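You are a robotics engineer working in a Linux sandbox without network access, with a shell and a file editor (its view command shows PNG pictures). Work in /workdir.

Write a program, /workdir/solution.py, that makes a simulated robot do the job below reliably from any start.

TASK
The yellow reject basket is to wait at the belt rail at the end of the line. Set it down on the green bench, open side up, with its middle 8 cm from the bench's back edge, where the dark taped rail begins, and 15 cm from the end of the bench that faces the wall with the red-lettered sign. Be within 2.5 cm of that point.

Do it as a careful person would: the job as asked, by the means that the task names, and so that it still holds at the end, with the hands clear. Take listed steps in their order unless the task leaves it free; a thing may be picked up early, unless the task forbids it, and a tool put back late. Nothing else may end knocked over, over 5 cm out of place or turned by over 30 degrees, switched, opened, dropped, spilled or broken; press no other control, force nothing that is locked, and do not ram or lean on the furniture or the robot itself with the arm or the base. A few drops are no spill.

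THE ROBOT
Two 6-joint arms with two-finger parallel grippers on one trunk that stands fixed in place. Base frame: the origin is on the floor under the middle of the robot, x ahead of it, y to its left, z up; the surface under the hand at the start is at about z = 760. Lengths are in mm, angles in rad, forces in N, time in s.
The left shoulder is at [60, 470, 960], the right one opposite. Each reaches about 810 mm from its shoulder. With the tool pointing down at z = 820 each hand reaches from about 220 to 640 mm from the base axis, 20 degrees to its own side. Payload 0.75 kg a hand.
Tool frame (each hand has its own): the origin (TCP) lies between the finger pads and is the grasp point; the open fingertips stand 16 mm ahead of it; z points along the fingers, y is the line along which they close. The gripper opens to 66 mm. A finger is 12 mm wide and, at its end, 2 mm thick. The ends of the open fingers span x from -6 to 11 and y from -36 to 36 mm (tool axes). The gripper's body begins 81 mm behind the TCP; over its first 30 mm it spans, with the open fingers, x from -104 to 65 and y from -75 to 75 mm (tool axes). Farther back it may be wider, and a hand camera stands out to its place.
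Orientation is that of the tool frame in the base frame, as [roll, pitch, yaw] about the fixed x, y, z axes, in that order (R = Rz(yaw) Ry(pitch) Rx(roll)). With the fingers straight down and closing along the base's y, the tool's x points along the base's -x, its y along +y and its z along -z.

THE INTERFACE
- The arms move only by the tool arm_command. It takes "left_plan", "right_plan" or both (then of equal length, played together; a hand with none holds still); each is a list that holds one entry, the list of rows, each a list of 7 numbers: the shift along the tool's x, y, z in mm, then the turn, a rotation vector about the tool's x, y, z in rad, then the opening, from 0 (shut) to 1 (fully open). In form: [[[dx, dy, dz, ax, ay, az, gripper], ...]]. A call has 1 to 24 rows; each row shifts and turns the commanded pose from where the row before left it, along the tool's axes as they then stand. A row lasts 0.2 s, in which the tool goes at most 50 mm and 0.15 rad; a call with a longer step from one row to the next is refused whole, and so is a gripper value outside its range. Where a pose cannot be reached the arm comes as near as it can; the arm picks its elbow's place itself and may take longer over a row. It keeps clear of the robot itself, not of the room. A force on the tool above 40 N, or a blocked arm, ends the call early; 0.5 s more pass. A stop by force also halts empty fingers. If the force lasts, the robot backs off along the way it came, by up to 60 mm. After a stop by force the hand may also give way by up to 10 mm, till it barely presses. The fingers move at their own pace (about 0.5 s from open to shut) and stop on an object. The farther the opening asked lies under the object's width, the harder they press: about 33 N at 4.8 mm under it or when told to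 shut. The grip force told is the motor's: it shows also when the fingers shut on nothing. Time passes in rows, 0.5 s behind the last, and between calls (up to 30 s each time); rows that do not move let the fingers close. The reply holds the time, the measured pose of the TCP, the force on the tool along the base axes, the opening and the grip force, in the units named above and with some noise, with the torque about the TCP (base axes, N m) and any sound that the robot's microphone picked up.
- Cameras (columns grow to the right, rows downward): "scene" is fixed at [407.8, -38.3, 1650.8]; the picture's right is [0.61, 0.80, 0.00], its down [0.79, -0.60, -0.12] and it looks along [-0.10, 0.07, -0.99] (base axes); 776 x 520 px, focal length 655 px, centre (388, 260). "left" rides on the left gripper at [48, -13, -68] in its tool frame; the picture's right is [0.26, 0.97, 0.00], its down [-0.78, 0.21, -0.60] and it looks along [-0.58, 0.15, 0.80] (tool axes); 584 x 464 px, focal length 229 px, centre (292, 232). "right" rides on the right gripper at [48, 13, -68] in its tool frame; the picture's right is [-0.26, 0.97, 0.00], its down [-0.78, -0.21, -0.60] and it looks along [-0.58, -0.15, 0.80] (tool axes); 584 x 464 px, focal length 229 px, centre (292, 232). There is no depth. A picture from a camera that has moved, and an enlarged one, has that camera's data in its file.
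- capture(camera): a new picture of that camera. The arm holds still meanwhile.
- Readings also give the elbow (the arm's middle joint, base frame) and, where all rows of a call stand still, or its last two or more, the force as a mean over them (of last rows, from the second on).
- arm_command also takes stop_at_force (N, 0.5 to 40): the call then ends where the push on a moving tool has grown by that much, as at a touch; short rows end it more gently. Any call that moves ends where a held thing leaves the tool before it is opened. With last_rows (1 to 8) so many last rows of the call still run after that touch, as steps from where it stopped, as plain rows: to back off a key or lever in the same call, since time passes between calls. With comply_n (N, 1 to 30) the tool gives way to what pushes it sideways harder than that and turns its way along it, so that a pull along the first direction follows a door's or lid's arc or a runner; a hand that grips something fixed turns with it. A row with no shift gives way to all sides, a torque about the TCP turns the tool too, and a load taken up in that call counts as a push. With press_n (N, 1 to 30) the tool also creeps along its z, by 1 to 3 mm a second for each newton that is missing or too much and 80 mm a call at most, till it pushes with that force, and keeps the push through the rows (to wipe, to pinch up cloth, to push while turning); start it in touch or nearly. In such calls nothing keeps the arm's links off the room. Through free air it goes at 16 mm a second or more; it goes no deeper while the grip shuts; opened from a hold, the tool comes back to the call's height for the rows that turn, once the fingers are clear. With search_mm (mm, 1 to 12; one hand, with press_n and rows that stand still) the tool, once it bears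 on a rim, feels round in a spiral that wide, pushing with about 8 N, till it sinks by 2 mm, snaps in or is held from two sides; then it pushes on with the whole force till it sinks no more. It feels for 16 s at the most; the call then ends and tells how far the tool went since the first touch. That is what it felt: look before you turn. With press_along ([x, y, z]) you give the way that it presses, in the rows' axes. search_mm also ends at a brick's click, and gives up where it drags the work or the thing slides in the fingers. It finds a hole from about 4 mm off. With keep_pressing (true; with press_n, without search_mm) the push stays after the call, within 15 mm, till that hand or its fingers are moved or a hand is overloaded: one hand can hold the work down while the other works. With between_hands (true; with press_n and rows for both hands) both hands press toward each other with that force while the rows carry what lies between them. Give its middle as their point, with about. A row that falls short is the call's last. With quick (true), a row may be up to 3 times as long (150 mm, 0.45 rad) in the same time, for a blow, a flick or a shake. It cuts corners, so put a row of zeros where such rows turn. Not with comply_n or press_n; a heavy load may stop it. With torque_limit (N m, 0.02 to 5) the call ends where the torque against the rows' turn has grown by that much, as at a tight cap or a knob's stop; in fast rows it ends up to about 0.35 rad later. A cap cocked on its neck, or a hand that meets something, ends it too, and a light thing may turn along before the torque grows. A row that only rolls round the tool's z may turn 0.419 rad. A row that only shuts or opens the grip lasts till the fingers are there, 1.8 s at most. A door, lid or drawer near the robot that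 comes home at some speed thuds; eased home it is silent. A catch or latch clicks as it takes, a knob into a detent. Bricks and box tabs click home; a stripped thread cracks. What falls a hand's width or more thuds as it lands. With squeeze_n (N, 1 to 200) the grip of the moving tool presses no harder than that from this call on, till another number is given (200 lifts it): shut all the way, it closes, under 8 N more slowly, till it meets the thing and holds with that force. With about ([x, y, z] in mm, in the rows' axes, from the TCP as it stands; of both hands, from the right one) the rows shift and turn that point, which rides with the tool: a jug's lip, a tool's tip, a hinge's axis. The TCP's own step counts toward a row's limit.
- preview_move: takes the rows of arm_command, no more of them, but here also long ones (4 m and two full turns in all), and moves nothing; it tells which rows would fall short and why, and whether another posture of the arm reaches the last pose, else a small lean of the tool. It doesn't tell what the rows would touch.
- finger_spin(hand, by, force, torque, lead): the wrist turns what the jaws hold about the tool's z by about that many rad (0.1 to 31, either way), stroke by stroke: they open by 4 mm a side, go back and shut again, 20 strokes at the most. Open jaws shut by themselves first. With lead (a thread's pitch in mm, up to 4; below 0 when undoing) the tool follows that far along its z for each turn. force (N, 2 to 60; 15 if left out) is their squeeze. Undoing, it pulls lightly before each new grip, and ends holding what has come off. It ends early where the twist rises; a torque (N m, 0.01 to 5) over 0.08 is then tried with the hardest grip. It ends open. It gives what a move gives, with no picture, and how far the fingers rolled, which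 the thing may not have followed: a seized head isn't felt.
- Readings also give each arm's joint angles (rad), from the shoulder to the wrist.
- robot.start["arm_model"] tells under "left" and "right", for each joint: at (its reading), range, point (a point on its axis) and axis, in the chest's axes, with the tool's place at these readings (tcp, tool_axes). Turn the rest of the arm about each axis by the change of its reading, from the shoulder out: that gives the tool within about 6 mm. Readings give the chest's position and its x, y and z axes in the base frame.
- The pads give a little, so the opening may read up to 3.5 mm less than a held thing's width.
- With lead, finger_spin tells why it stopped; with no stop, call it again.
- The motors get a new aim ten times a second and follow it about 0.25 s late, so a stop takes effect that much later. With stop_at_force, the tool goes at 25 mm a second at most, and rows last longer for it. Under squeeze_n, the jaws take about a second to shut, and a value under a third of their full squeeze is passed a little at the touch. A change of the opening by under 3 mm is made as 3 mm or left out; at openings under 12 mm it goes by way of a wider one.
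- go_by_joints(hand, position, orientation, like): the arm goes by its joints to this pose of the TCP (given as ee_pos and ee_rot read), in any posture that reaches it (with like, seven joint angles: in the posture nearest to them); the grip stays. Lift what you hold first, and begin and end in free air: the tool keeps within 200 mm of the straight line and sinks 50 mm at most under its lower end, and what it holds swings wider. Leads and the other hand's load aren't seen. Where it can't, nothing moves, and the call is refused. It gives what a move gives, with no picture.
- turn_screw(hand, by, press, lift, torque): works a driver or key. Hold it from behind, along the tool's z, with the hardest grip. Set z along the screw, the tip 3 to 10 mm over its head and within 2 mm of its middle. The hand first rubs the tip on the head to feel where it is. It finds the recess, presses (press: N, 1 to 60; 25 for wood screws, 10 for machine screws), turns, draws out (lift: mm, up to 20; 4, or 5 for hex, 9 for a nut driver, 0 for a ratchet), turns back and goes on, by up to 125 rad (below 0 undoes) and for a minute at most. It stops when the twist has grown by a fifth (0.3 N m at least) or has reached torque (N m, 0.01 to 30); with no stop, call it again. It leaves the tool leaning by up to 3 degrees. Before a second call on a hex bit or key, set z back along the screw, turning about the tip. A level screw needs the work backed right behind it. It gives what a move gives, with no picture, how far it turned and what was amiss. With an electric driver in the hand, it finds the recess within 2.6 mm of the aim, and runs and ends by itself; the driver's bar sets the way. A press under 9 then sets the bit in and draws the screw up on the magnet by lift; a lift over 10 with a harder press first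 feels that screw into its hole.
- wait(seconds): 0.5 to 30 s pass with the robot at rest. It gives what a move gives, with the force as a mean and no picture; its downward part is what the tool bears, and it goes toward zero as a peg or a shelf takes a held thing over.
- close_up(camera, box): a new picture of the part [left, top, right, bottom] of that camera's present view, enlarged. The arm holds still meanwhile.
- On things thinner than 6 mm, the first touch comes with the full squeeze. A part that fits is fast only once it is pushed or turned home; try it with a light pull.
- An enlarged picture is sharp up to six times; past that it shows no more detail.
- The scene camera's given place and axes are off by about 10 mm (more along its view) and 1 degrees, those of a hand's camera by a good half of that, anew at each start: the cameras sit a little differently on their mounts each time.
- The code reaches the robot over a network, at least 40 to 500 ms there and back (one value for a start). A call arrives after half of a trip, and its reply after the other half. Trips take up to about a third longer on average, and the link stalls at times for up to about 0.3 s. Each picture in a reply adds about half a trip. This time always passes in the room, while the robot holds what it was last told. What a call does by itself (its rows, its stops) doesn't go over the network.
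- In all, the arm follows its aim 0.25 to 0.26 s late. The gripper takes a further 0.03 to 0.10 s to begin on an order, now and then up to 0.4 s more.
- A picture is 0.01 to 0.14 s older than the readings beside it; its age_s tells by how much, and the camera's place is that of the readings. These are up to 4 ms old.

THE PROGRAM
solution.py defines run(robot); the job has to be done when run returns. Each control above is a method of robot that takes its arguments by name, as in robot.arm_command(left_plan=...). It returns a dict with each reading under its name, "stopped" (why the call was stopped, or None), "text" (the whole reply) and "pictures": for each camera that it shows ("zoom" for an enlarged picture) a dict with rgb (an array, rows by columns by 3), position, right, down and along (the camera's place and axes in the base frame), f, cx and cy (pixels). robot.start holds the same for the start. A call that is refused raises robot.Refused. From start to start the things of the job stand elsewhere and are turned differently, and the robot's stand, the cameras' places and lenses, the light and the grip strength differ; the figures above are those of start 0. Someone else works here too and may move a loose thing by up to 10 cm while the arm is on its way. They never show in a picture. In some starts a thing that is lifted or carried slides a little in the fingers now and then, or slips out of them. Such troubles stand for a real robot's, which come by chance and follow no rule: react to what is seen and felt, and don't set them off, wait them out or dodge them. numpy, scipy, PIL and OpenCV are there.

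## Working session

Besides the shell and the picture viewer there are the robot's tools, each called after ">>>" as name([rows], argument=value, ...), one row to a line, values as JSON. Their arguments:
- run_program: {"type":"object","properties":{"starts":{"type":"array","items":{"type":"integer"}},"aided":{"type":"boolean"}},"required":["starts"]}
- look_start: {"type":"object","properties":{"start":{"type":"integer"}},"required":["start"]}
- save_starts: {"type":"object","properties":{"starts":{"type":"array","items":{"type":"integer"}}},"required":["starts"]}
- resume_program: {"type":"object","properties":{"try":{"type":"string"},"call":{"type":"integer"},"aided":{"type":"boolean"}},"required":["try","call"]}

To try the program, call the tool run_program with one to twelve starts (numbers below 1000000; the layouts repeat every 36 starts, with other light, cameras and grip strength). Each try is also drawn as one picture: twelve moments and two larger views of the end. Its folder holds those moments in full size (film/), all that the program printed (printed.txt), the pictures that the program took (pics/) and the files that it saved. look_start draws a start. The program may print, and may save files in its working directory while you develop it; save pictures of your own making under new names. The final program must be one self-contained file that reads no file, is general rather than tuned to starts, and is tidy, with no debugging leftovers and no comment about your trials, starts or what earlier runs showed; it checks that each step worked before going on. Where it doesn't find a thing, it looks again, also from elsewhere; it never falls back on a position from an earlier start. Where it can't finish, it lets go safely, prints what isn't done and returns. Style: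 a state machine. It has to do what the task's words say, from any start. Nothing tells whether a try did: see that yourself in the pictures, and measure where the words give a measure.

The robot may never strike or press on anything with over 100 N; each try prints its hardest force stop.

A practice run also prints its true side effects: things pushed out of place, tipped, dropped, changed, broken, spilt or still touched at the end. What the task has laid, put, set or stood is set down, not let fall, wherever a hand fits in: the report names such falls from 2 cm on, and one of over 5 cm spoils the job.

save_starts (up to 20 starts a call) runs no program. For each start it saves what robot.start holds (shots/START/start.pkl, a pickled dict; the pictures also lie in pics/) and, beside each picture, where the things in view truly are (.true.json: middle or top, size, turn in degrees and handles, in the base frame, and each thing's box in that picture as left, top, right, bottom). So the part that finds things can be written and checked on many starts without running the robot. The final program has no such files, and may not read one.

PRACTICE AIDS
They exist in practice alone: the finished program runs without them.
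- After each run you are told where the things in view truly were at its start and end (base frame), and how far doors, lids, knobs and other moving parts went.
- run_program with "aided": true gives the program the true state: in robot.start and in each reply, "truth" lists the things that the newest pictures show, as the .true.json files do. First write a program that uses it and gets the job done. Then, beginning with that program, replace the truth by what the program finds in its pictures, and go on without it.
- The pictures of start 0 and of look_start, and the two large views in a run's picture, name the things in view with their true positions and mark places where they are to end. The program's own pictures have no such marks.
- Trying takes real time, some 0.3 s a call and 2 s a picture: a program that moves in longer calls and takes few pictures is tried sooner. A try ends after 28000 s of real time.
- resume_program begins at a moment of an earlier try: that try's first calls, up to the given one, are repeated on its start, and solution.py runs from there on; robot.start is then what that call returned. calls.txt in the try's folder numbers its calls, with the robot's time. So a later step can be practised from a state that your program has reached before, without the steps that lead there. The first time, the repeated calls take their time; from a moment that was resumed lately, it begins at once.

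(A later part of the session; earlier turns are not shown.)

View /workdir/pics/m0.png

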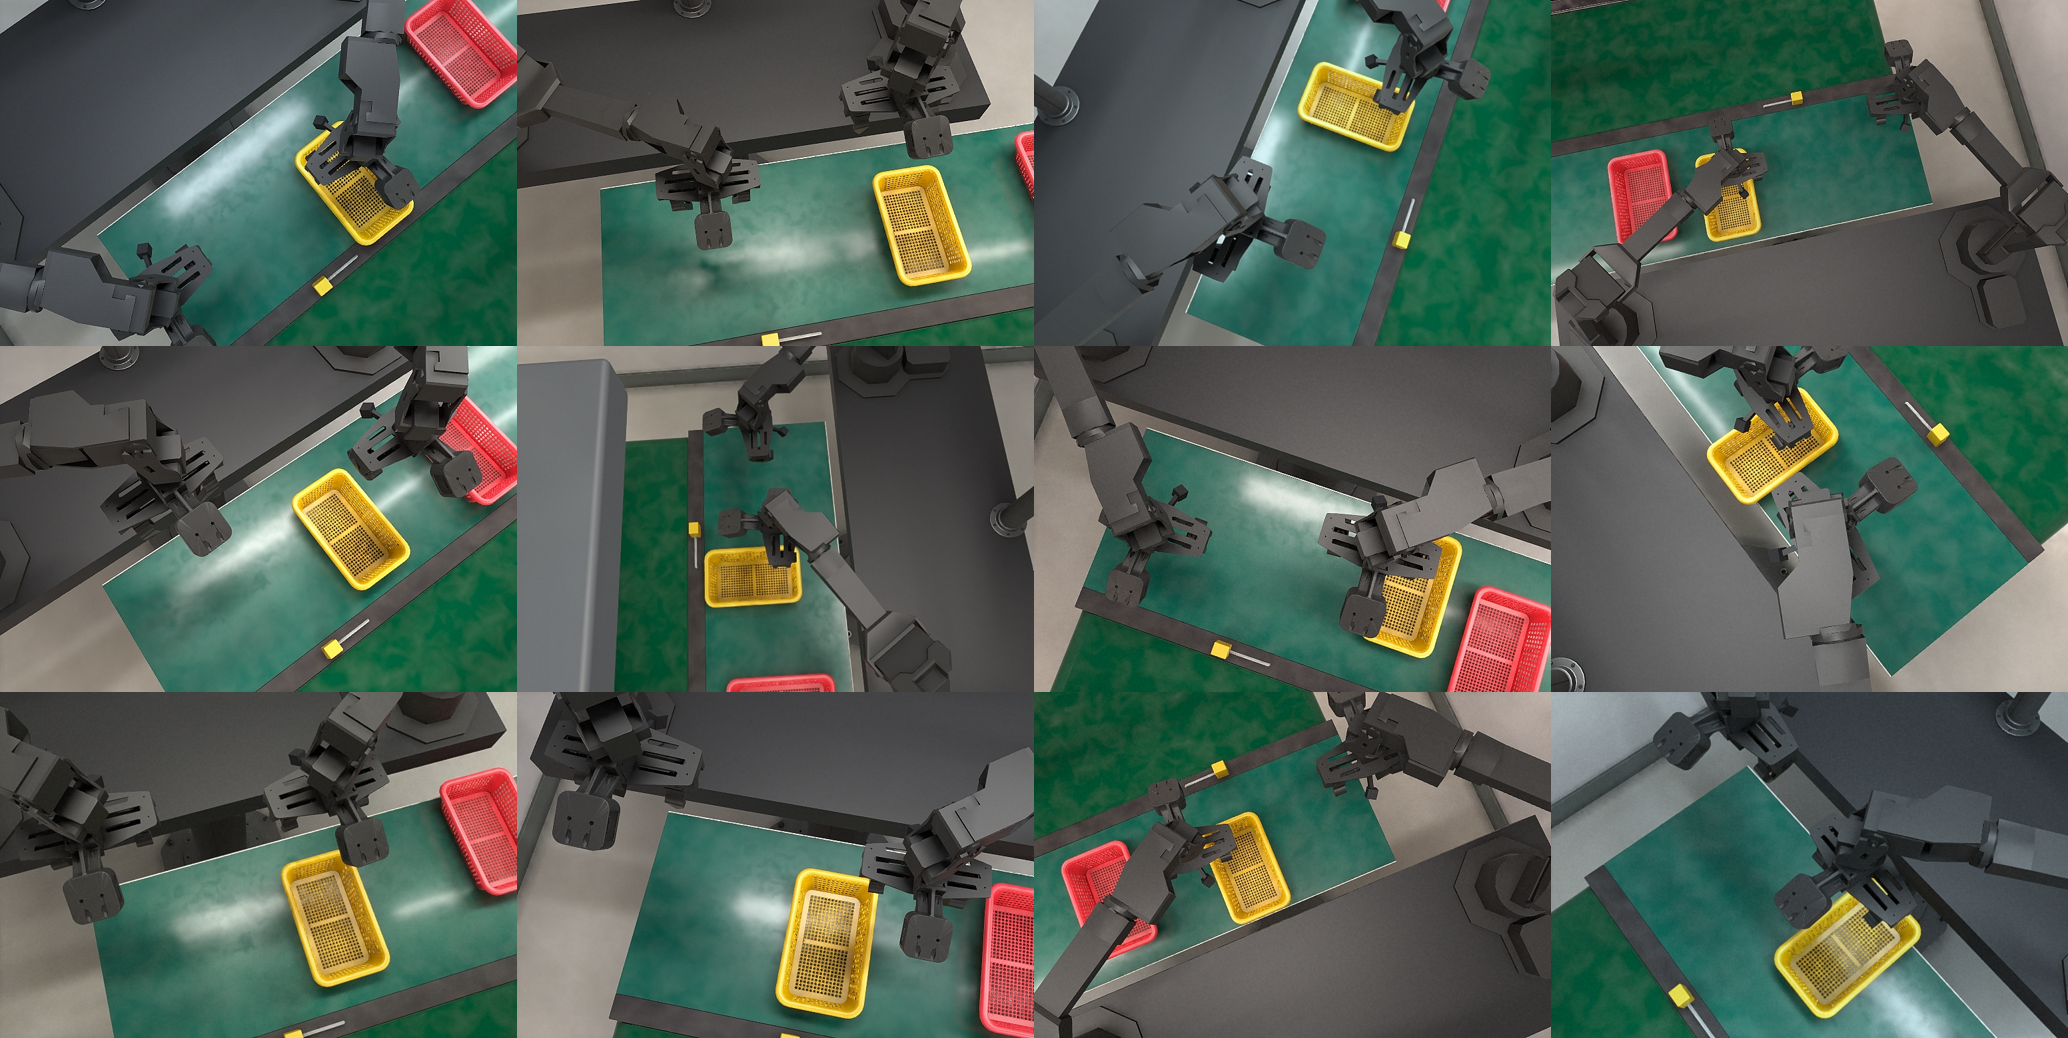

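View /workdir/pics/m1.png

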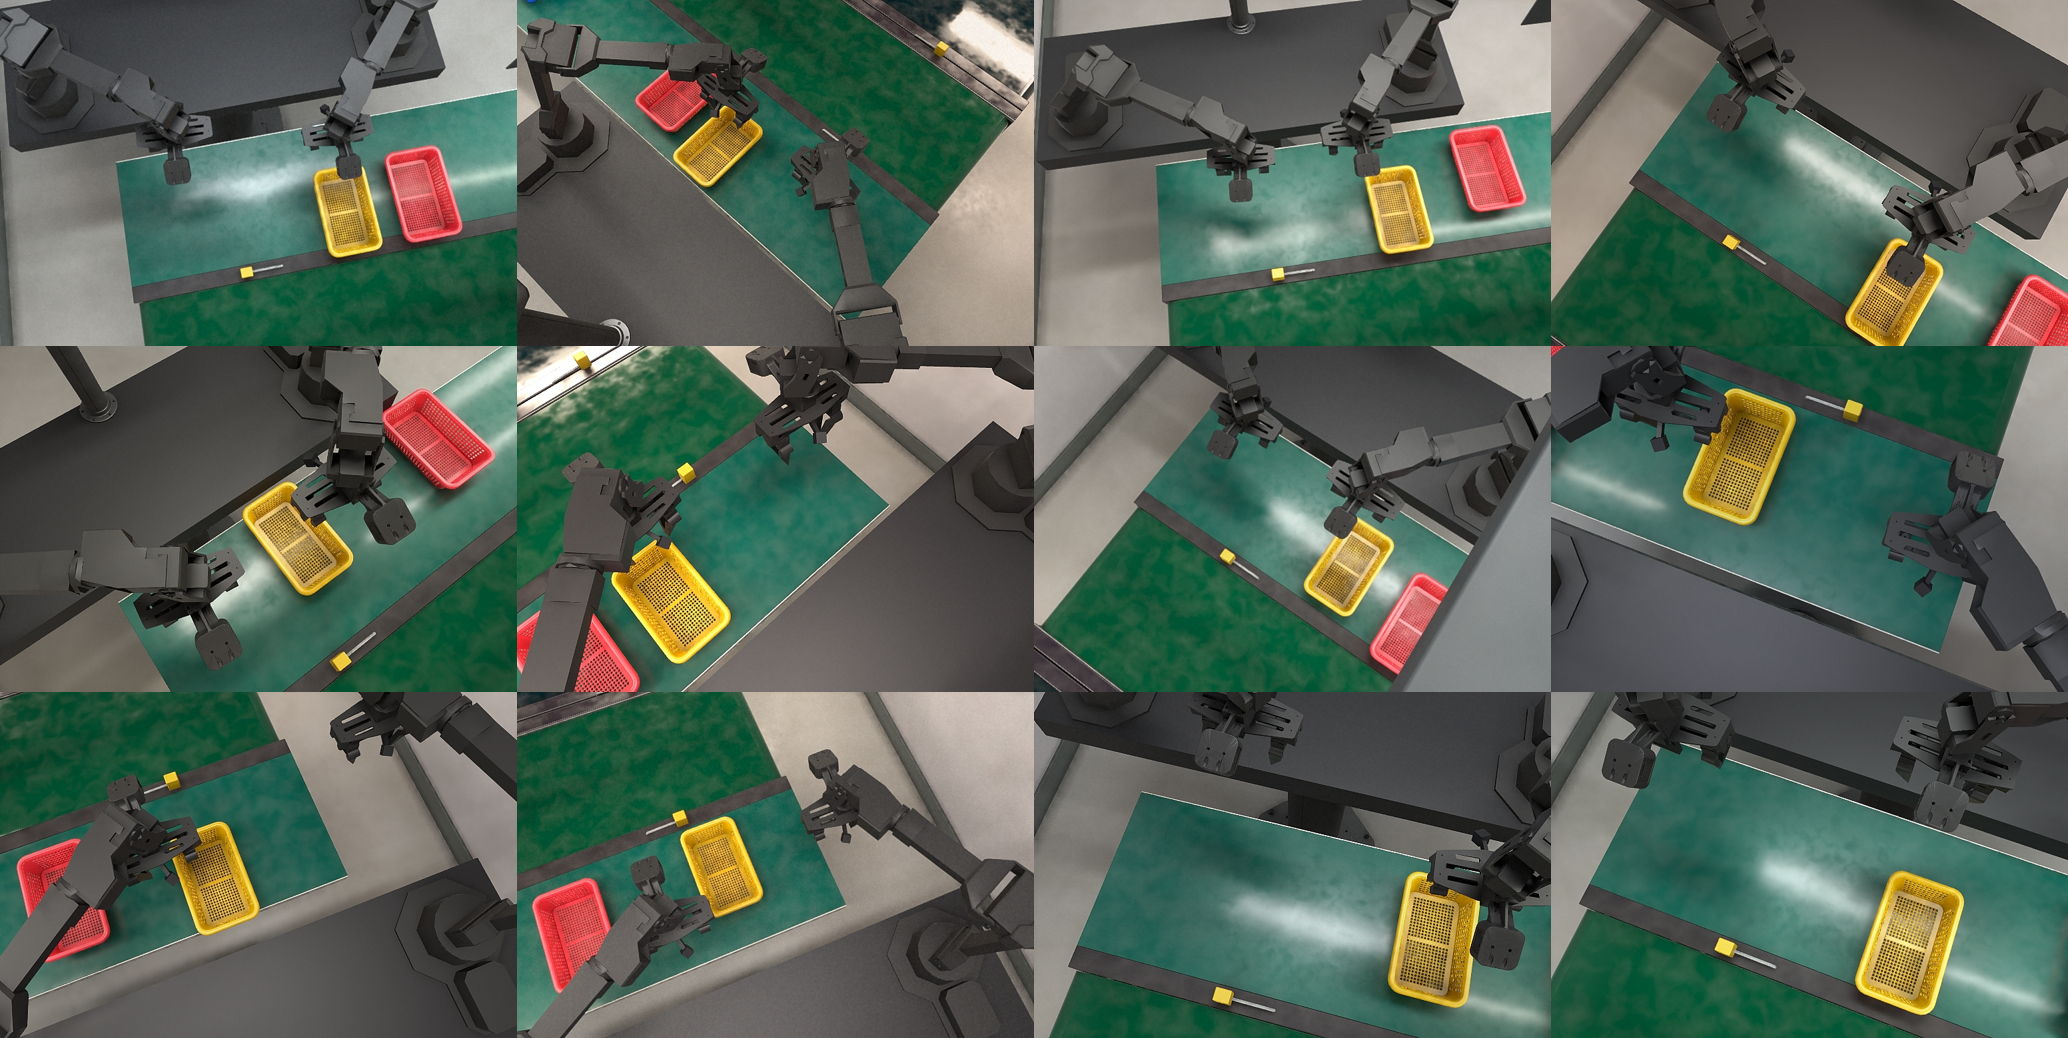

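View /workdir/pics/m2.png

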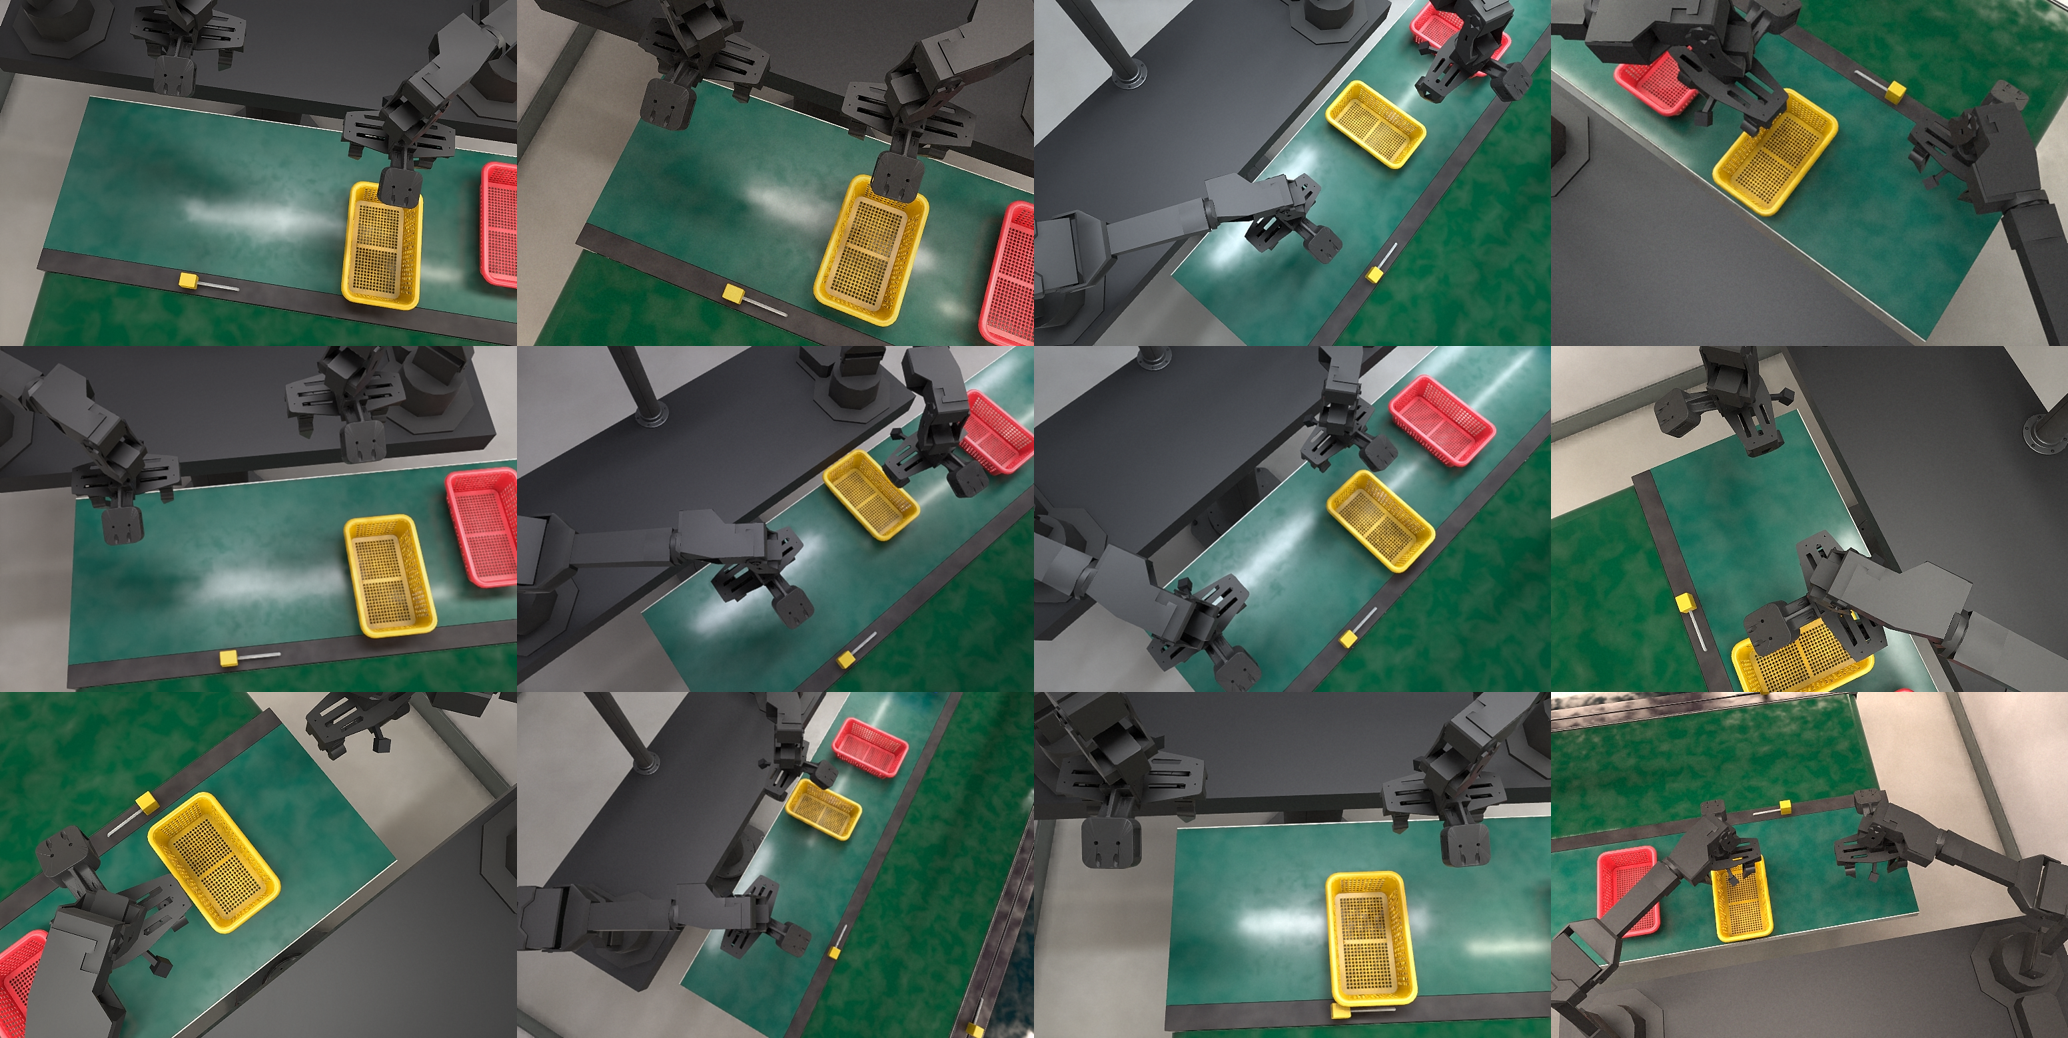

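```bash
cd /workdir; cat > common.py <<'E'
import json,pickle,numpy as np,cv2,glob,os
def load(s):
    d=pickle.load(open(f'/workdir/shots/{s}/start.pkl','rb'))
    th={}
    for c in ('scene','left','right'):
        for t in json.load(open(f'/workdir/shots/{s}/pics/000_{c}.true.json'))['things']: th[t['name']]=t
    return d,th
def allstarts(): return sorted(int(x) for x in os.listdir('/workdir/shots'))
def proj(p,P):
    P=np.asarray(P,float)-p['position']
    z=P@p['along']
    return np.stack([p['cx']+p['f']*(P@p['right'])/z,p['cy']+p['f']*(P@p['down'])/z],-1)
def back(p,uv,z):
    uv=np.asarray(uv,float)
    d=np.asarray(p['along'])+((uv[...,0:1]-p['cx'])*p['right']+(uv[...,1:2]-p['cy'])*p['down'])/p['f']
    return p['position']+d*((z-p['position'][2])/d[...,2:3])
def loadpic(path):
    j=json.load(open(path[:-4]+'.json'))
    for k in ('position','right','down','along'): j[k]=np.array(j[k])
    j['rgb']=cv2.imread(path)[...,::-1].copy()
    return j
E
python3 -c "
from common import *
d,th=load(20);p=d['pictures']['scene']
print(back(p,[[(420)*1.5,(770-692)*1.5],[470*1.5,(850-692)*1.5]],0))
d,th=load(0);p=d['pictures']['left']
im=p['rgb'][40:290,220:430]
a=cv2.resize(im,None,fx=3.5,fy=3.5,interpolation=cv2.INTER_CUBIC)
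d,th=load(34);p=d['pictures']['scene']
b=cv2.resize(p['rgb'][255:505,410:620],None,fx=3.5,fy=3.5,interpolation=cv2.INTER_CUBIC)
cv2.imwrite('pics/z.png',np.hstack([a,b])[...,::-1])
"
```

```text
[[  698.2259825  -1116.79113926     0.        ]
 [  269.10352219 -1143.752124       0.        ]]
```

View /workdir/pics/z.png

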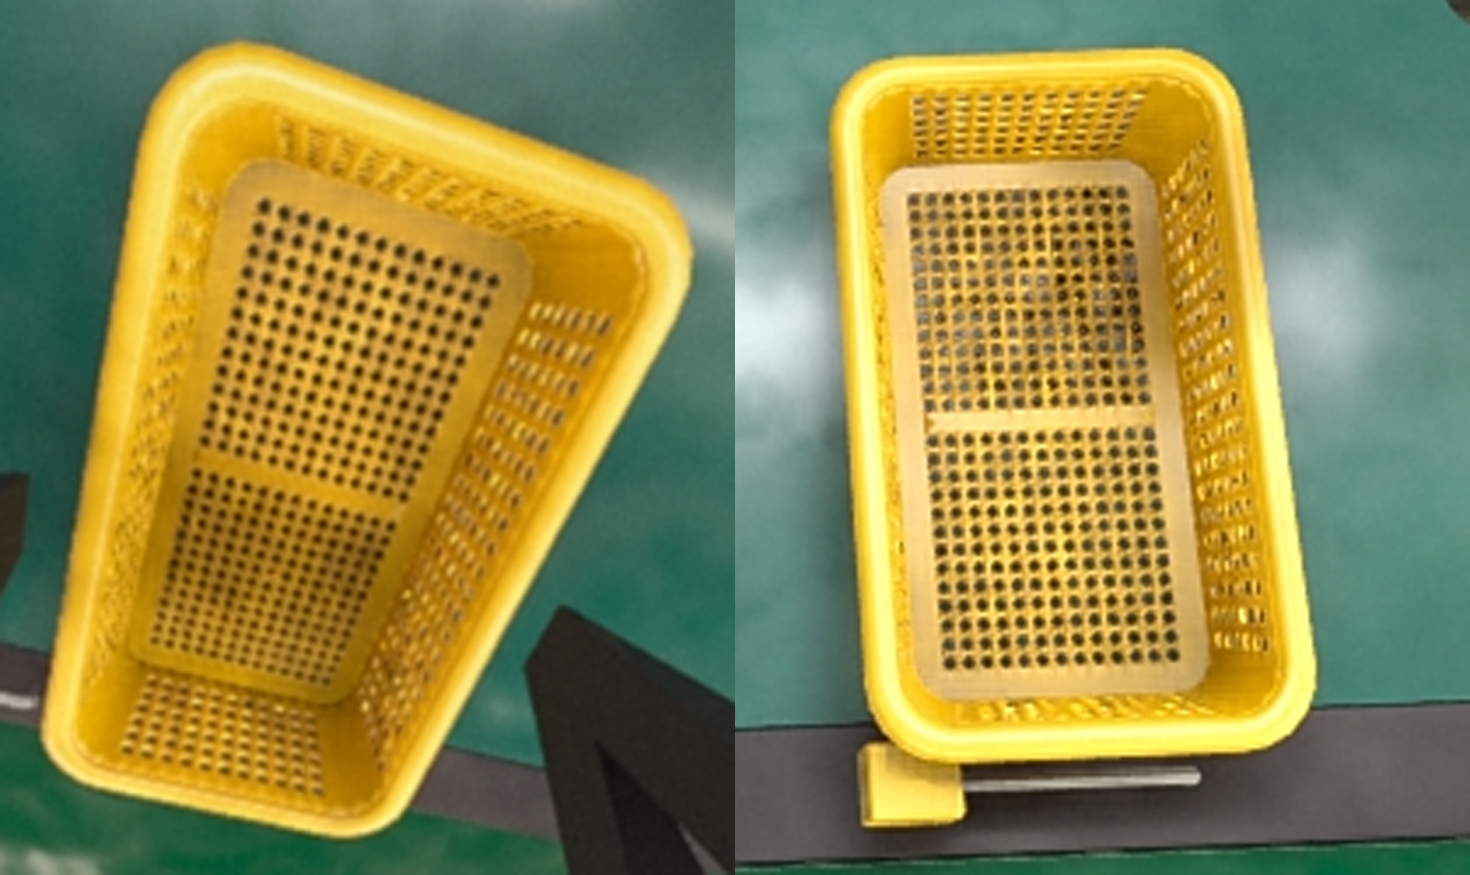

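```bash
cd /workdir; cat > solution.py <<'E'
import numpy as np
from scipy.spatial.transform import Rotation as Rot
DOWN=np.diag([-1.,1,-1])
def down(yaw): return Rot.from_euler('z',yaw).as_matrix()@DOWN
class A:
    def __init__(s,robot):
        s.r=robot; s.last=robot.start
        s.cmd={h:s.pose(h) for h in('left','right')}
        s.g={'left':1.,'right':1.}
    def pose(s,h): return np.array(s.last[h+'_ee_pos']),Rot.from_euler('xyz',s.last[h+'_ee_rot']).as_matrix()
    def move(s,h,p,R,step=30,g=None,hold=0,**kw):
        p0,R0=s.cmd[h]; p=np.array(p,float)
        if g is not None: s.g[h]=g
        rv=Rot.from_matrix(R0.T@R).as_rotvec()
        n=max(1,int(np.ceil(max(np.linalg.norm(p-p0)/step,np.linalg.norm(rv)/.12))))
        rows=[]
        for i in range(n):
            Ri=R0@Rot.from_rotvec(rv*i/n).as_matrix()
            rows.append([*map(float,Ri.T@(p-p0)/n),*map(float,rv/n),s.g[h]])
        rows+=[[0,0,0,0,0,0,s.g[h]]]*hold
        for i in range(0,len(rows),24):
            s.last=s.r.arm_command(**{h+'_plan':[rows[i:i+24]]},**kw)
        s.cmd[h]=(p,R)
        q,Q=s.pose(h)
        print(h,'t',s.last['t'],'cmd',p.round(1),'err',(q-p).round(1),np.degrees(Rot.from_matrix(Q@R.T).as_rotvec()).round(1),'F',s.last[h+'_contact_force'],s.last[h+'_torque'],'gap',s.last[h+'_finger_gap'],s.last[h+'_gripper_force'],s.last['stopped'],list(s.last.get('pictures',{})))
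    def cap(s,c):
        r=s.r.capture(camera=c)
        for t in r['truth'] if isinstance(r['truth'],list) else r['truth']['things']:
            if 'yellow' in t['name']: print('   ',c,t)
        return r
def run(robot):
    a=A(robot)
    print(robot.start['truth'])
    tr=robot.start['truth']
    b=[t for t in tr if 'yellow' in t['name']][0]
    c=np.array(b['centre'])
    a.move('right',[300,-520,1080],down(0))
    print(a.last['text'], a.last.keys())
    a.move('right',[300,-520,1080],down(0))
    a.move('right',[300,-520,1080],down(0))
    a.move('right',[350,-520,1150],down(-1.57)@Rot.from_euler('y',-.9).as_matrix())
    r=a.cap('right'); print(r['text'],r.keys())
    a.move('right',[300,-520,1080],down(0))
    a.move('left',[300,520,1080],down(0))
    a.cap('scene')
    g=c+[0,66,0]
    a.move('left',[c[0]-70,c[1],970],down(0))
    a.cap('left')
    a.move('left',[g[0],g[1],870],down(0))
    a.cap('left')
    a.move('left',[g[0],g[1],805],down(0),step=15)
    a.cap('left')
    a.move('left',[g[0],g[1],805],down(0),g=0,hold=3)
    a.cap('left')
    a.move('left',[g[0],g[1],850],down(0),step=10)
    a.cap('left')
    a.move('left',[380,66,850],down(0),step=20)
    a.cap('left');a.cap('scene')
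    a.move('left',[380,66,805],down(0),step=8)
    a.cap('left')
    a.move('left',[380,66,805],down(0),g=1,hold=3)
    a.cap('left')
    a.move('left',[380,66,900],down(0))
    a.cap('scene')
E
```

```text
(no output)
```

>>> run_program(starts=[0], aided=true)

```text
start 0: the program ran to its end; ended at 40 s after 27 calls; force stops 0; side effects: none; picture: runs/004_start0/film.png
truly, at the start (base frame, mm): yellow reject basket middle [445.0, 182.0, 790.0], turned -90.0 degrees; long green bench middle [374.0, 2199.0, 745.0], turned -90.0 degrees; wide red basket middle [370.0, 550.0, 791.0], turned -90.0 degrees
truly, at the end (base frame, mm): yellow reject basket middle [382.0, 6.0, 790.0], turned -89.0 degrees; long green bench middle [374.0, 2199.0, 745.0], turned -90.0 degrees
0.0]}
left t 22.0 cmd [445. 248. 870.] err [ 2.1 -3.7  7.8] [-0.7 -0.5  0. ] F [2.3, -2.3, 6.2] [0.23, 0.25, 0.0] gap 66.0 0.0 None []
    left {'name': 'yellow reject basket', 'centre': [445.0, 182.0, 790.0], 'size': [142.0, 234.0, 60.0], 'yaw': -90.0, 'tilt': 0, 'foot_top_z': [760.0, 820.0]}
left t 24.1 cmd [445. 248. 805.] err [ 2.7 -3.4  7.7] [-0.8 -0.5 -0. ] F [3.8, -2.1, 5.3] [0.24, 0.24, -0.04] gap 66.0 0.1 None []
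    left {'name': 'yellow reject basket', 'centre': [445.0, 182.0, 790.0], 'size': [142.0, 234.0, 60.0], 'yaw': -90.0, 'tilt': 0, 'foot_top_z': [760.0, 820.0]}
left t 26.2 cmd [445. 248. 805.] err [ 3.2 -3.8  6.9] [-0.9 -0.6 -0.2] F [4.0, -1.8, 6.9] [-0.26, 0.27, -0.12] gap 13.0 33.0 None []
    left {'name': 'yellow reject basket', 'centre': [445.0, 180.0, 790.0], 'size': [142.0, 234.0, 60.0], 'yaw': -90.0, 'tilt': 0, 'foot_top_z': [760.0, 821.0]}
left t 28.3 cmd [445. 248. 850.] err [ -3.6  -1.9 -10. ] [-0.2  1.2  0.2] F [-1.1, 0.3, -6.1] [-0.49, -0.22, 0.09] gap 8.4 33.3 None []
    left {'name': 'yellow reject basket', 'centre': [439.0, 189.0, 803.0], 'size': [142.0, 234.0, 60.0], 'yaw': -89.0, 'tilt': 16, 'foot_top_z': [754.0, 852.0]}
left t 31.4 cmd [380.  66. 850.] err [0.3 1.3 2.9] [-0.4 -0.3 -0. ] F [-11.9, 16.1, -0.8] [-0.25, -0.13, 0.0] gap 8.2 33.2 None []
    left {'name': 'yellow reject basket', 'centre': [377.0, 12.0, 815.0], 'size': [142.0, 234.0, 60.0], 'yaw': -89.0, 'tilt': 20, 'foot_top_z': [761.0, 868.0]}
    scene {'name': 'yellow reject basket', 'centre': [377.0, 12.0, 815.0], 'size': [142.0, 234.0, 60.0], 'yaw': -89.0, 'tilt': 20, 'foot_top_z': [761.0, 868.0]}
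left t 34.0 cmd [380.  66. 805.] err [ 7.  -3.5 17.8] [-1.3 -1.2  0.1] F [1.1, 2.4, 15.5] [-0.43, 0.13, -0.02] gap 9.8 32.7 None []
    left {'name': 'yellow reject basket', 'centre': [382.0, 0.0, 797.0], 'size': [142.0, 234.0, 60.0], 'yaw': -89.0, 'tilt': 8, 'foot_top_z': [757.0, 837.0]}
left t 37.2 cmd [380.  66. 805.] err [ 6.8 -3.7 17.4] [-1.4 -1.1  0.1] F [1.2, -2.1, 0.3] [0.24, 0.12, -0.02] gap 66.0 0.1 None []
    left {'name': 'yellow reject basket', 'centre': [382.0, 6.0, 790.0], 'size': [142.0, 234.0, 60.0], 'yaw': -89.0, 'tilt': 0, 'foot_top_z': [760.0, 820.0]}
left t 39.1 cmd [380.  66. 900.] err [ -0.3   3.8 -17.9] [1.4 1.2 0.1] F [-0.3, -0.2, -7.3] [-0.2, -0.22, -0.03] gap 66.0 0.1 None []
    scene {'name': 'yellow reject basket', 'centre': [382.0, 6.0, 790.0], 'size': [142.0, 234.0, 60.0], 'yaw': -89.0, 'tilt': 0, 'foot_top_z': [760.0, 820.0]}
```

```bash
cd /workdir; head -c 5000 runs/004_start0/printed.txt | cut -c1-700; ls runs/004_start0 runs/004_start0/pics; head -5 runs/004_start0/calls.txt | cut -c1-200
```

```text
[{'name': 'yellow reject basket', 'centre': [445.0, 182.0, 790.0], 'size': [142.0, 234.0, 60.0], 'yaw': -90.0, 'tilt': 0, 'foot_top_z': [760.0, 820.0]}, {'name': 'long green bench', 'centre': [374.0, 2199.0, 745.0], 'size': [4998.0, 348.0, 30.0], 'yaw': -90.0, 'tilt': 0, 'foot_top_z': [730.0, 760.0]}, {'name': 'wide red basket', 'centre': [370.0, 550.0, 791.0], 'size': [155.0, 245.0, 62.0], 'yaw': -90.0, 'tilt': 0, 'foot_top_z': [760.0, 822.0]}]
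right t 3.1 cmd [ 300. -520. 1080.] err [ 0.4  0.8 -8.2] [1.  1.  0.1] F [2.2, -0.2, -8.1] [-0.13, -0.29, -0.02] gap 66.0 0.0 None []
t: 3.1
left_ee_pos: [388.3, 156.4, 970.0]
left_ee_rot: [3.133, -0.007, 3.141]
left_contact_force: [7.4, -7.4, 4.5]
left_torque: [0.16, 0.27, -0.01]
left_finger_gap: 66.0
left_gripper_force: 0.0
left_joint angles: [0.763, 0.358, 0.0, 1.382, -0.002, 1.414, 0.763]
left_elbow: [175.9, 358.9, 1219.8]
right_ee_pos: [300.4, -519.2, 1071.8]
right_ee_rot: [3.124, -0.017, -3.14]
right_contact_force: [2.2, -0.2, -8.1]
right_torque: [-0.13, -0.29, -0.02]
right_finger_gap: 66.0
right_gripper_force: 0.0
right_joint angles: [-0.213, -0.361, 0.0, 1.899, 0.012, 1.625, -0.213]
right_elbow: [11.1, -458.9, 1262.1]
right joints allow a turn about the tool's z of: [3.142, -2.793]
chest position: [-0.3, -0.0, 960.1]
chest axes: [[1.0, 0.0, 0.0], [0.0, 1.0, 0.0], [0.0, 0.0, 1.0]] dict_keys(['stopped', 'text', 't', 'left_ee_pos', 'left_ee_rot', 'left_contact_force', 'left_torque', 'left_finger_gap', 'left_gripper_force', 'left_joint angles', 'left_elbow', 'right_ee_pos', 'right_ee_rot', 'right_contact_force', 'right_torque', 'right_finger_gap', 'right_gripper_force', 'right_joint angles', 'right_elbow', "right joints allow a turn about the tool's z of", 'chest position', 'chest axes', 'truth', 'pictures'])
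right t 4.0 cmd [ 300. -520. 1080.] err [ 0.2 -0.3 -8.3] [1. 1. 0.] F [2.3, 0.3, -7.7] [-0.15, -0.26, -0.06] gap 66.0 0.0 None []
right t 5.0 cmd [ 300. -520. 1080.] err [ 0.2 -0.3 -8.3] [1. 1. 0.] F [3.0, 1.1, -7.2] [-0.2, -0.3, -0.04] gap 66.0 0.1 None []
right t 8.7 cmd [ 350. -520. 1150.] err [-3.4 -2.  -1.1] [ 1.4 -0.1  0.4] F [-10.6, -5.6, -6.9] [0.18, -0.08, 0.25] gap 66.0 0.1 None []
    right {'name': 'yellow reject basket', 'centre': [445.0, 182.0, 790.0], 'size': [142.0, 234.0, 60.0], 'yaw': -90.0, 'tilt': 0, 'foot_top_z': [760.0, 820.0]}
taken dict_keys(['stopped', 'text', 'taken', 'truth', 'pictures'])
right t 12.8 cmd [ 300. -520. 1080.] err [-2.9  0.2 -0.6] [ 0.7 -0.5 -0.1] F [-8.0, 2.7, -8.1] [-0.15, -0.26, -0.01] gap 66.0 0.0 None []
left t 16.2 cmd [ 300.  520. 1080.] err [-0.2  0.6 -7.5] [-1.1  1.   0. ] F [1.7, -1.3, -7.8] [0.17, -0.36, 0.08] gap 66.0 0.1 None []
    scene {'name': 'yellow reject basket', 'centre': [445.0, 182.0, 790.0], 'size': [142.0, 234.0, 60.0], 'yaw': -90.0, 'tilt': 0, 'foot_top_z': [760.0, 820.0]}
left t 19.9 cmd [375. 182. 970.] err [-1.1  3.7  3.7] [-0.4 -0.   0.1] F [-11.0, 10.1, -3.1] [-0.03, 0.11, 0.0] gap 66.0 0.2 None []
    left {'name': 'yellow reject basket', 'centre': [445.0, 182.0, 790.0], 'size': [142.0, 234.0, 60.0], 'yaw': -90.0, 'tilt': 0, 'foot_top_z': [760.0, 820.0]}
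left t 22.0 cmd [445. 248. 870.] err [ 2.1 -3.7  7.8] [-0.7 -0.5  0. ] F [2.3, -2.3, 6.2] [0.23, 0.25, 0.0] gap 66.0 0.0 None []
    left {'name': 'yellow reject basket', 'centre': [445.0, 182.0, 790.0], 'size': [142.0, 234.0, 60.0], 'yaw': -90.0, 'tilt': 0, 'foot_top_z': [760.0, 820.0]}
left t 24.1 cmd [445. 248. 805.] err [ 2.7 -3.4  7.7] [-0.8 -0.5 -0. ] F [3.8, -2.1, 5.3] [0.24, 0.24, -0.04] gap 66.0 0.1 None []
    left {'name': 'yellow reject basket', 'centre': [445.0, 182.0, 790.0], 'size': [142.0, 234.0, 60.0], 'yaw': -90.0, 'tilt': 0, 'foot_top_z': [760.0, 820.0]}
left t 26.2 cmd [445. 248. 805.] err [ 3.2 -3.8  6.9] [-0.9 -0.6 -0.2] F [4.0, -1.8, 6.9] [-0.26, 0.27, -0.12] gap 13.0 33.0 None []
    left {'name': 'yellow reject basket', 'centre': [445.0, 180.0, 790.0], 'size': [142.0, 234.0, 60.0], 'yaw': -90.0, 'tilt': 0, 'foot_top_z': [760.0, 821.0]}
left t 28.3 cmd [445. 248. 850.] err [ -3.6  -1.9 -10. ] [-0.2  1.2  0.2] F [-1.1, 0.3, -6.1] [-0.49, -0.22, 0.09] gap 8.4 33.3 None []
    left {'name': 'yellow reject basket', 'centre': [439.0, 189.0, 803.0], 'size': [142.0, 234.0, 60.0], 'yaw': -89.0, 'tilt': 16, 'foot_top_z': [754.0, 852.0]}
left t 31.4 cmd [380.  66. 850.] err [0.3 1.3 2.9] [-0.4 -0.3 -0. ] F [-11.9, 16.1, -0.8] [-0.25, -0.13, 0.0] gap 8.2 33.2 None []
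    left {'name': 'yellow reject basket', 'centre': [377.0, 12.0, 815.0], 'size': [142.0, 234.0, 60.0], 'yaw': -89.0, 'tilt': 20, 'foot_top_z': [761.0, 868.0]}
    scene {'name': 'yellow reject basket', 'centre': [377.0, 12.0, 815.0], 'size': [142.0, 234.0, 60.0], 'yaw': -89.0, 'tilt': 20, 'foot_top_z': [761.0, 868.0]}
left t 34.0 cmd [380.  66. 805.] err [ 7.  -3.5 17.8] [-1.3 -1.2  0.1] F [1.1, 2.4, 15.5] [-0.43, 0.13, -0.02] gap 9.8 32.7 None []
    left {'name': 'yellow reject basket', 'centre': [382.0, 0.0, 797.0], 'size': [142.0, 234.0, 60.0], 'yaw': -
runs/004_start0:
calls.txt
film
film.png
pics
printed.txt
solution.py

runs/004_start0/pics:
000_left.json
000_left.png
000_right.json
000_right.png
000_scene.json
000_scene.png
006_right.json
006_right.png
010_scene.json
010_scene.png
012_left.json
012_left.png
015_left.json
015_left.png
017_left.json
017_left.png
019_left.json
019_left.png
022_left.json
022_left.png
024_left.json
024_left.png
025_scene.json
025_scene.png
027_left.json
027_left.png
030_left.json
030_left.png
032_scene.json
032_scene.png
1 3.1 s arm_command
2 4.0 s arm_command
3 5.0 s arm_command
4 8.7 s arm_command
5 8.9 s capture
```

View /workdir/runs/004_start0/film.png

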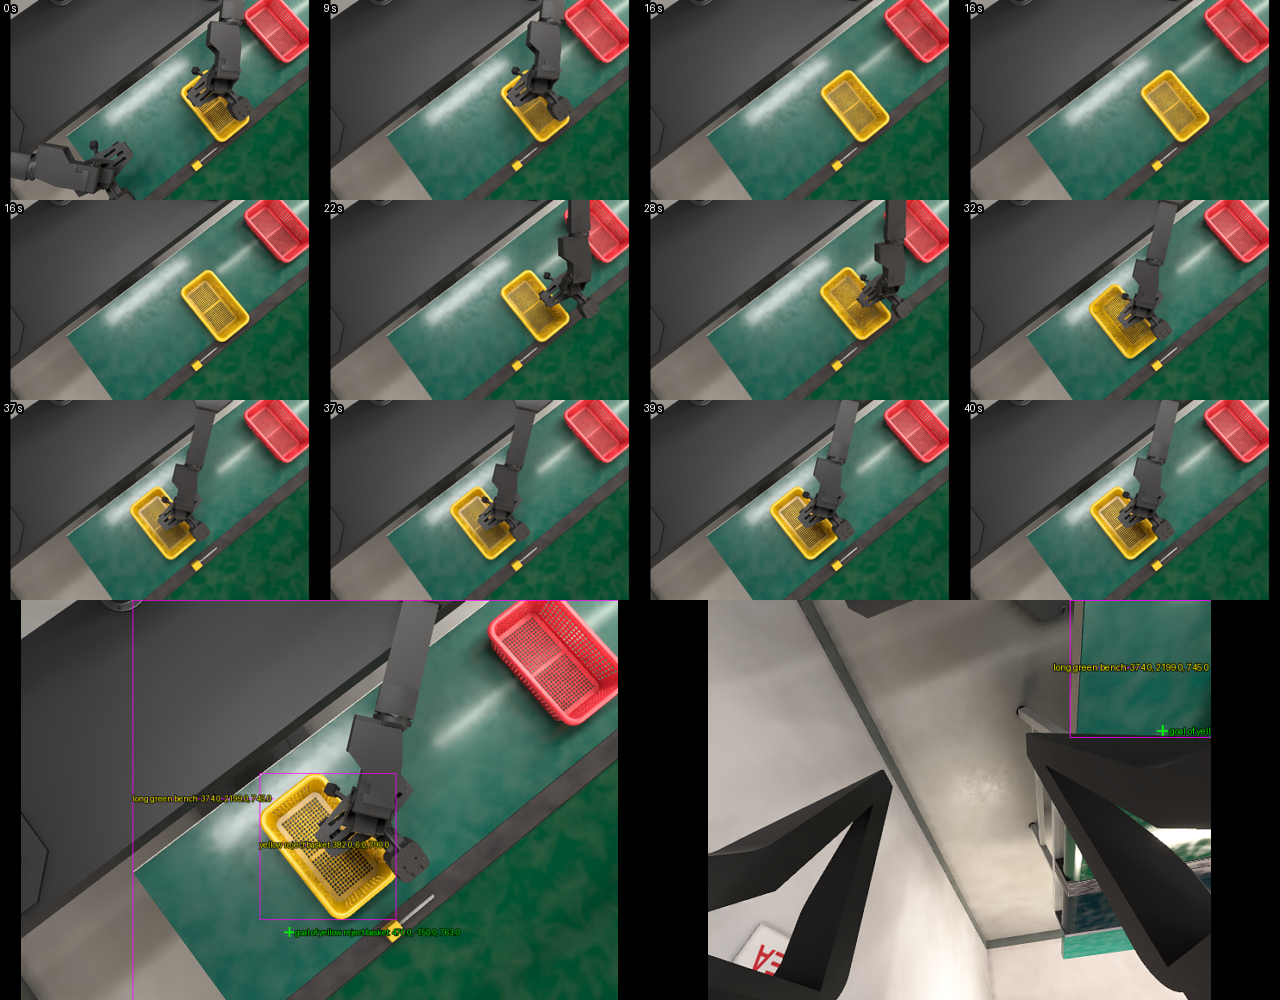

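```bash
cd /workdir; cat > mont.py <<'E'
import sys
from PIL import Image,ImageDraw
out,cols,sc=sys.argv[1],int(sys.argv[2]),float(sys.argv[3]); fs=sys.argv[4:]
ims=[Image.open(f).convert('RGB') for f in fs]
ims=[i.resize((int(i.width*sc),int(i.height*sc)),Image.LANCZOS) for i in ims]
w=max(i.width for i in ims);h=max(i.height for i in ims)
M=Image.new('RGB',(w*cols,h*((len(ims)+cols-1)//cols)))
for k,i in enumerate(ims):
    ImageDraw.Draw(i).text((3,3),'/'.join(x for x in fs[k].split('/')[-3:] if x!='pics'),fill=(255,0,255))
    M.paste(i,(k%cols*w,k//cols*h))
M.save(out)
E
P=runs/004_start0/pics; python3 mont.py pics/z.png 3 0.9 $P/006_right.png $P/012_left.png $P/015_left.png $P/017_left.png $P/019_left.png $P/024_left.png
```

```text
(no output)
```

View /workdir/pics/z.png

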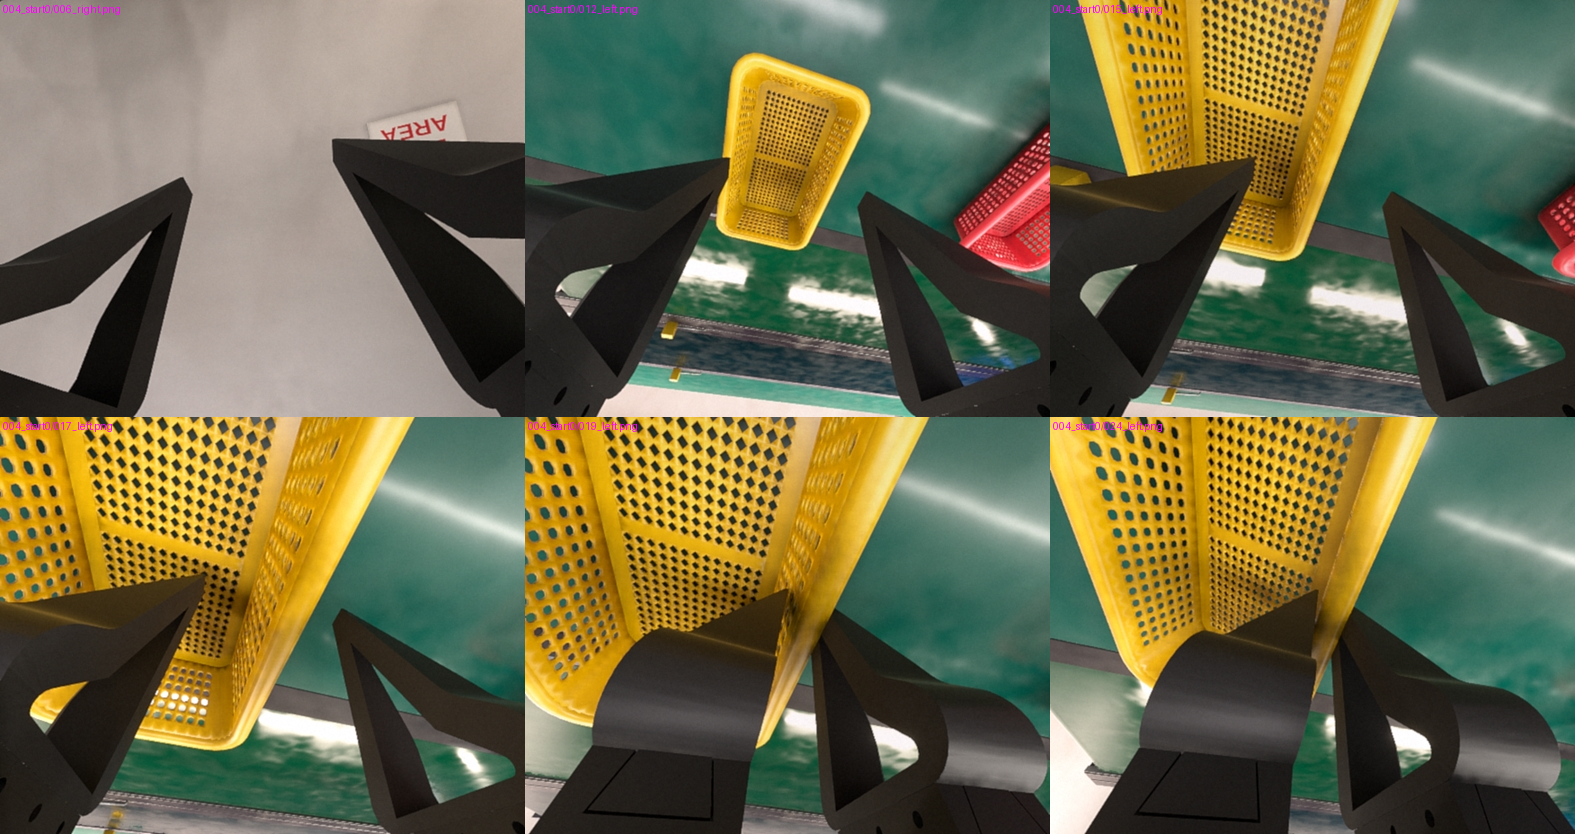

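>>> save_starts(starts=[36,37,38,39,40,41,42,43,44,45,46,47,48,49,50,51,52,53,54,55])

```text
shots/36: start.pkl, pics/000_scene.true.json, pics/000_right.true.json, pics/000_left.true.json
shots/37: start.pkl, pics/000_scene.true.json, pics/000_right.true.json, pics/000_left.true.json
shots/38: start.pkl, pics/000_scene.true.json, pics/000_right.true.json, pics/000_left.true.json
shots/39: start.pkl, pics/000_scene.true.json, pics/000_right.true.json, pics/000_left.true.json
shots/40: start.pkl, pics/000_scene.true.json, pics/000_right.true.json, pics/000_left.true.json
shots/41: start.pkl, pics/000_scene.true.json, pics/000_right.true.json, pics/000_left.true.json
shots/42: start.pkl, pics/000_scene.true.json, pics/000_right.true.json, pics/000_left.true.json
shots/43: start.pkl, pics/000_scene.true.json, pics/000_right.true.json, pics/000_left.true.json
shots/44: start.pkl, pics/000_scene.true.json, pics/000_right.true.json, pics/000_left.true.json
shots/45: start.pkl, pics/000_scene.true.json, pics/000_right.true.json, pics/000_left.true.json
shots/46: start.pkl, pics/000_scene.true.json, pics/000_right.true.json, pics/000_left.true.json
shots/47: start.pkl, pics/000_scene.true.json, pics/000_right.true.json, pics/000_left.true.json
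shots/48: start.pkl, pics/000_scene.true.json, pics/000_right.true.json, pics/000_left.true.json
shots/49: start.pkl, pics/000_scene.true.json, pics/000_right.true.json, pics/000_left.true.json
shots/50: start.pkl, pics/000_scene.true.json, pics/000_right.true.json, pics/000_left.true.json
shots/51: start.pkl, pics/000_scene.true.json, pics/000_right.true.json, pics/000_left.true.json
shots/52: start.pkl, pics/000_scene.true.json, pics/000_right.true.json, pics/000_left.true.json
shots/53: start.pkl, pics/000_scene.true.json, pics/000_right.true.json, pics/000_left.true.json
shots/54: start.pkl, pics/000_scene.true.json, pics/000_right.true.json, pics/000_left.true.json
shots/55: start.pkl, pics/000_scene.true.json, pics/000_right.true.json, pics/000_left.true.json
```

>>> save_starts(starts=[56,57,58,59,60,61,62,63,64,65,66,67,68,69,70,71,72,73,74,75])

```text
shots/56: start.pkl, pics/000_scene.true.json, pics/000_right.true.json, pics/000_left.true.json
shots/57: start.pkl, pics/000_scene.true.json, pics/000_right.true.json, pics/000_left.true.json
shots/58: start.pkl, pics/000_scene.true.json, pics/000_right.true.json, pics/000_left.true.json
shots/59: start.pkl, pics/000_scene.true.json, pics/000_right.true.json, pics/000_left.true.json
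shots/60: start.pkl, pics/000_scene.true.json, pics/000_right.true.json, pics/000_left.true.json
shots/61: start.pkl, pics/000_scene.true.json, pics/000_right.true.json, pics/000_left.true.json
shots/62: start.pkl, pics/000_scene.true.json, pics/000_right.true.json, pics/000_left.true.json
shots/63: start.pkl, pics/000_scene.true.json, pics/000_right.true.json, pics/000_left.true.json
shots/64: start.pkl, pics/000_scene.true.json, pics/000_right.true.json, pics/000_left.true.json
shots/65: start.pkl, pics/000_scene.true.json, pics/000_right.true.json, pics/000_left.true.json
shots/66: start.pkl, pics/000_scene.true.json, pics/000_right.true.json, pics/000_left.true.json
shots/67: start.pkl, pics/000_scene.true.json, pics/000_right.true.json, pics/000_left.true.json
shots/68: start.pkl, pics/000_scene.true.json, pics/000_right.true.json, pics/000_left.true.json
shots/69: start.pkl, pics/000_scene.true.json, pics/000_right.true.json, pics/000_left.true.json
shots/70: start.pkl, pics/000_scene.true.json, pics/000_right.true.json, pics/000_left.true.json
shots/71: start.pkl, pics/000_scene.true.json, pics/000_right.true.json, pics/000_left.true.json
shots/72: start.pkl, pics/000_scene.true.json, pics/000_right.true.json, pics/000_left.true.json
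shots/73: start.pkl, pics/000_scene.true.json, pics/000_right.true.json, pics/000_left.true.json
shots/74: start.pkl, pics/000_scene.true.json, pics/000_right.true.json, pics/000_left.true.json
shots/75: start.pkl, pics/000_scene.true.json, pics/000_right.true.json, pics/000_left.true.json
```

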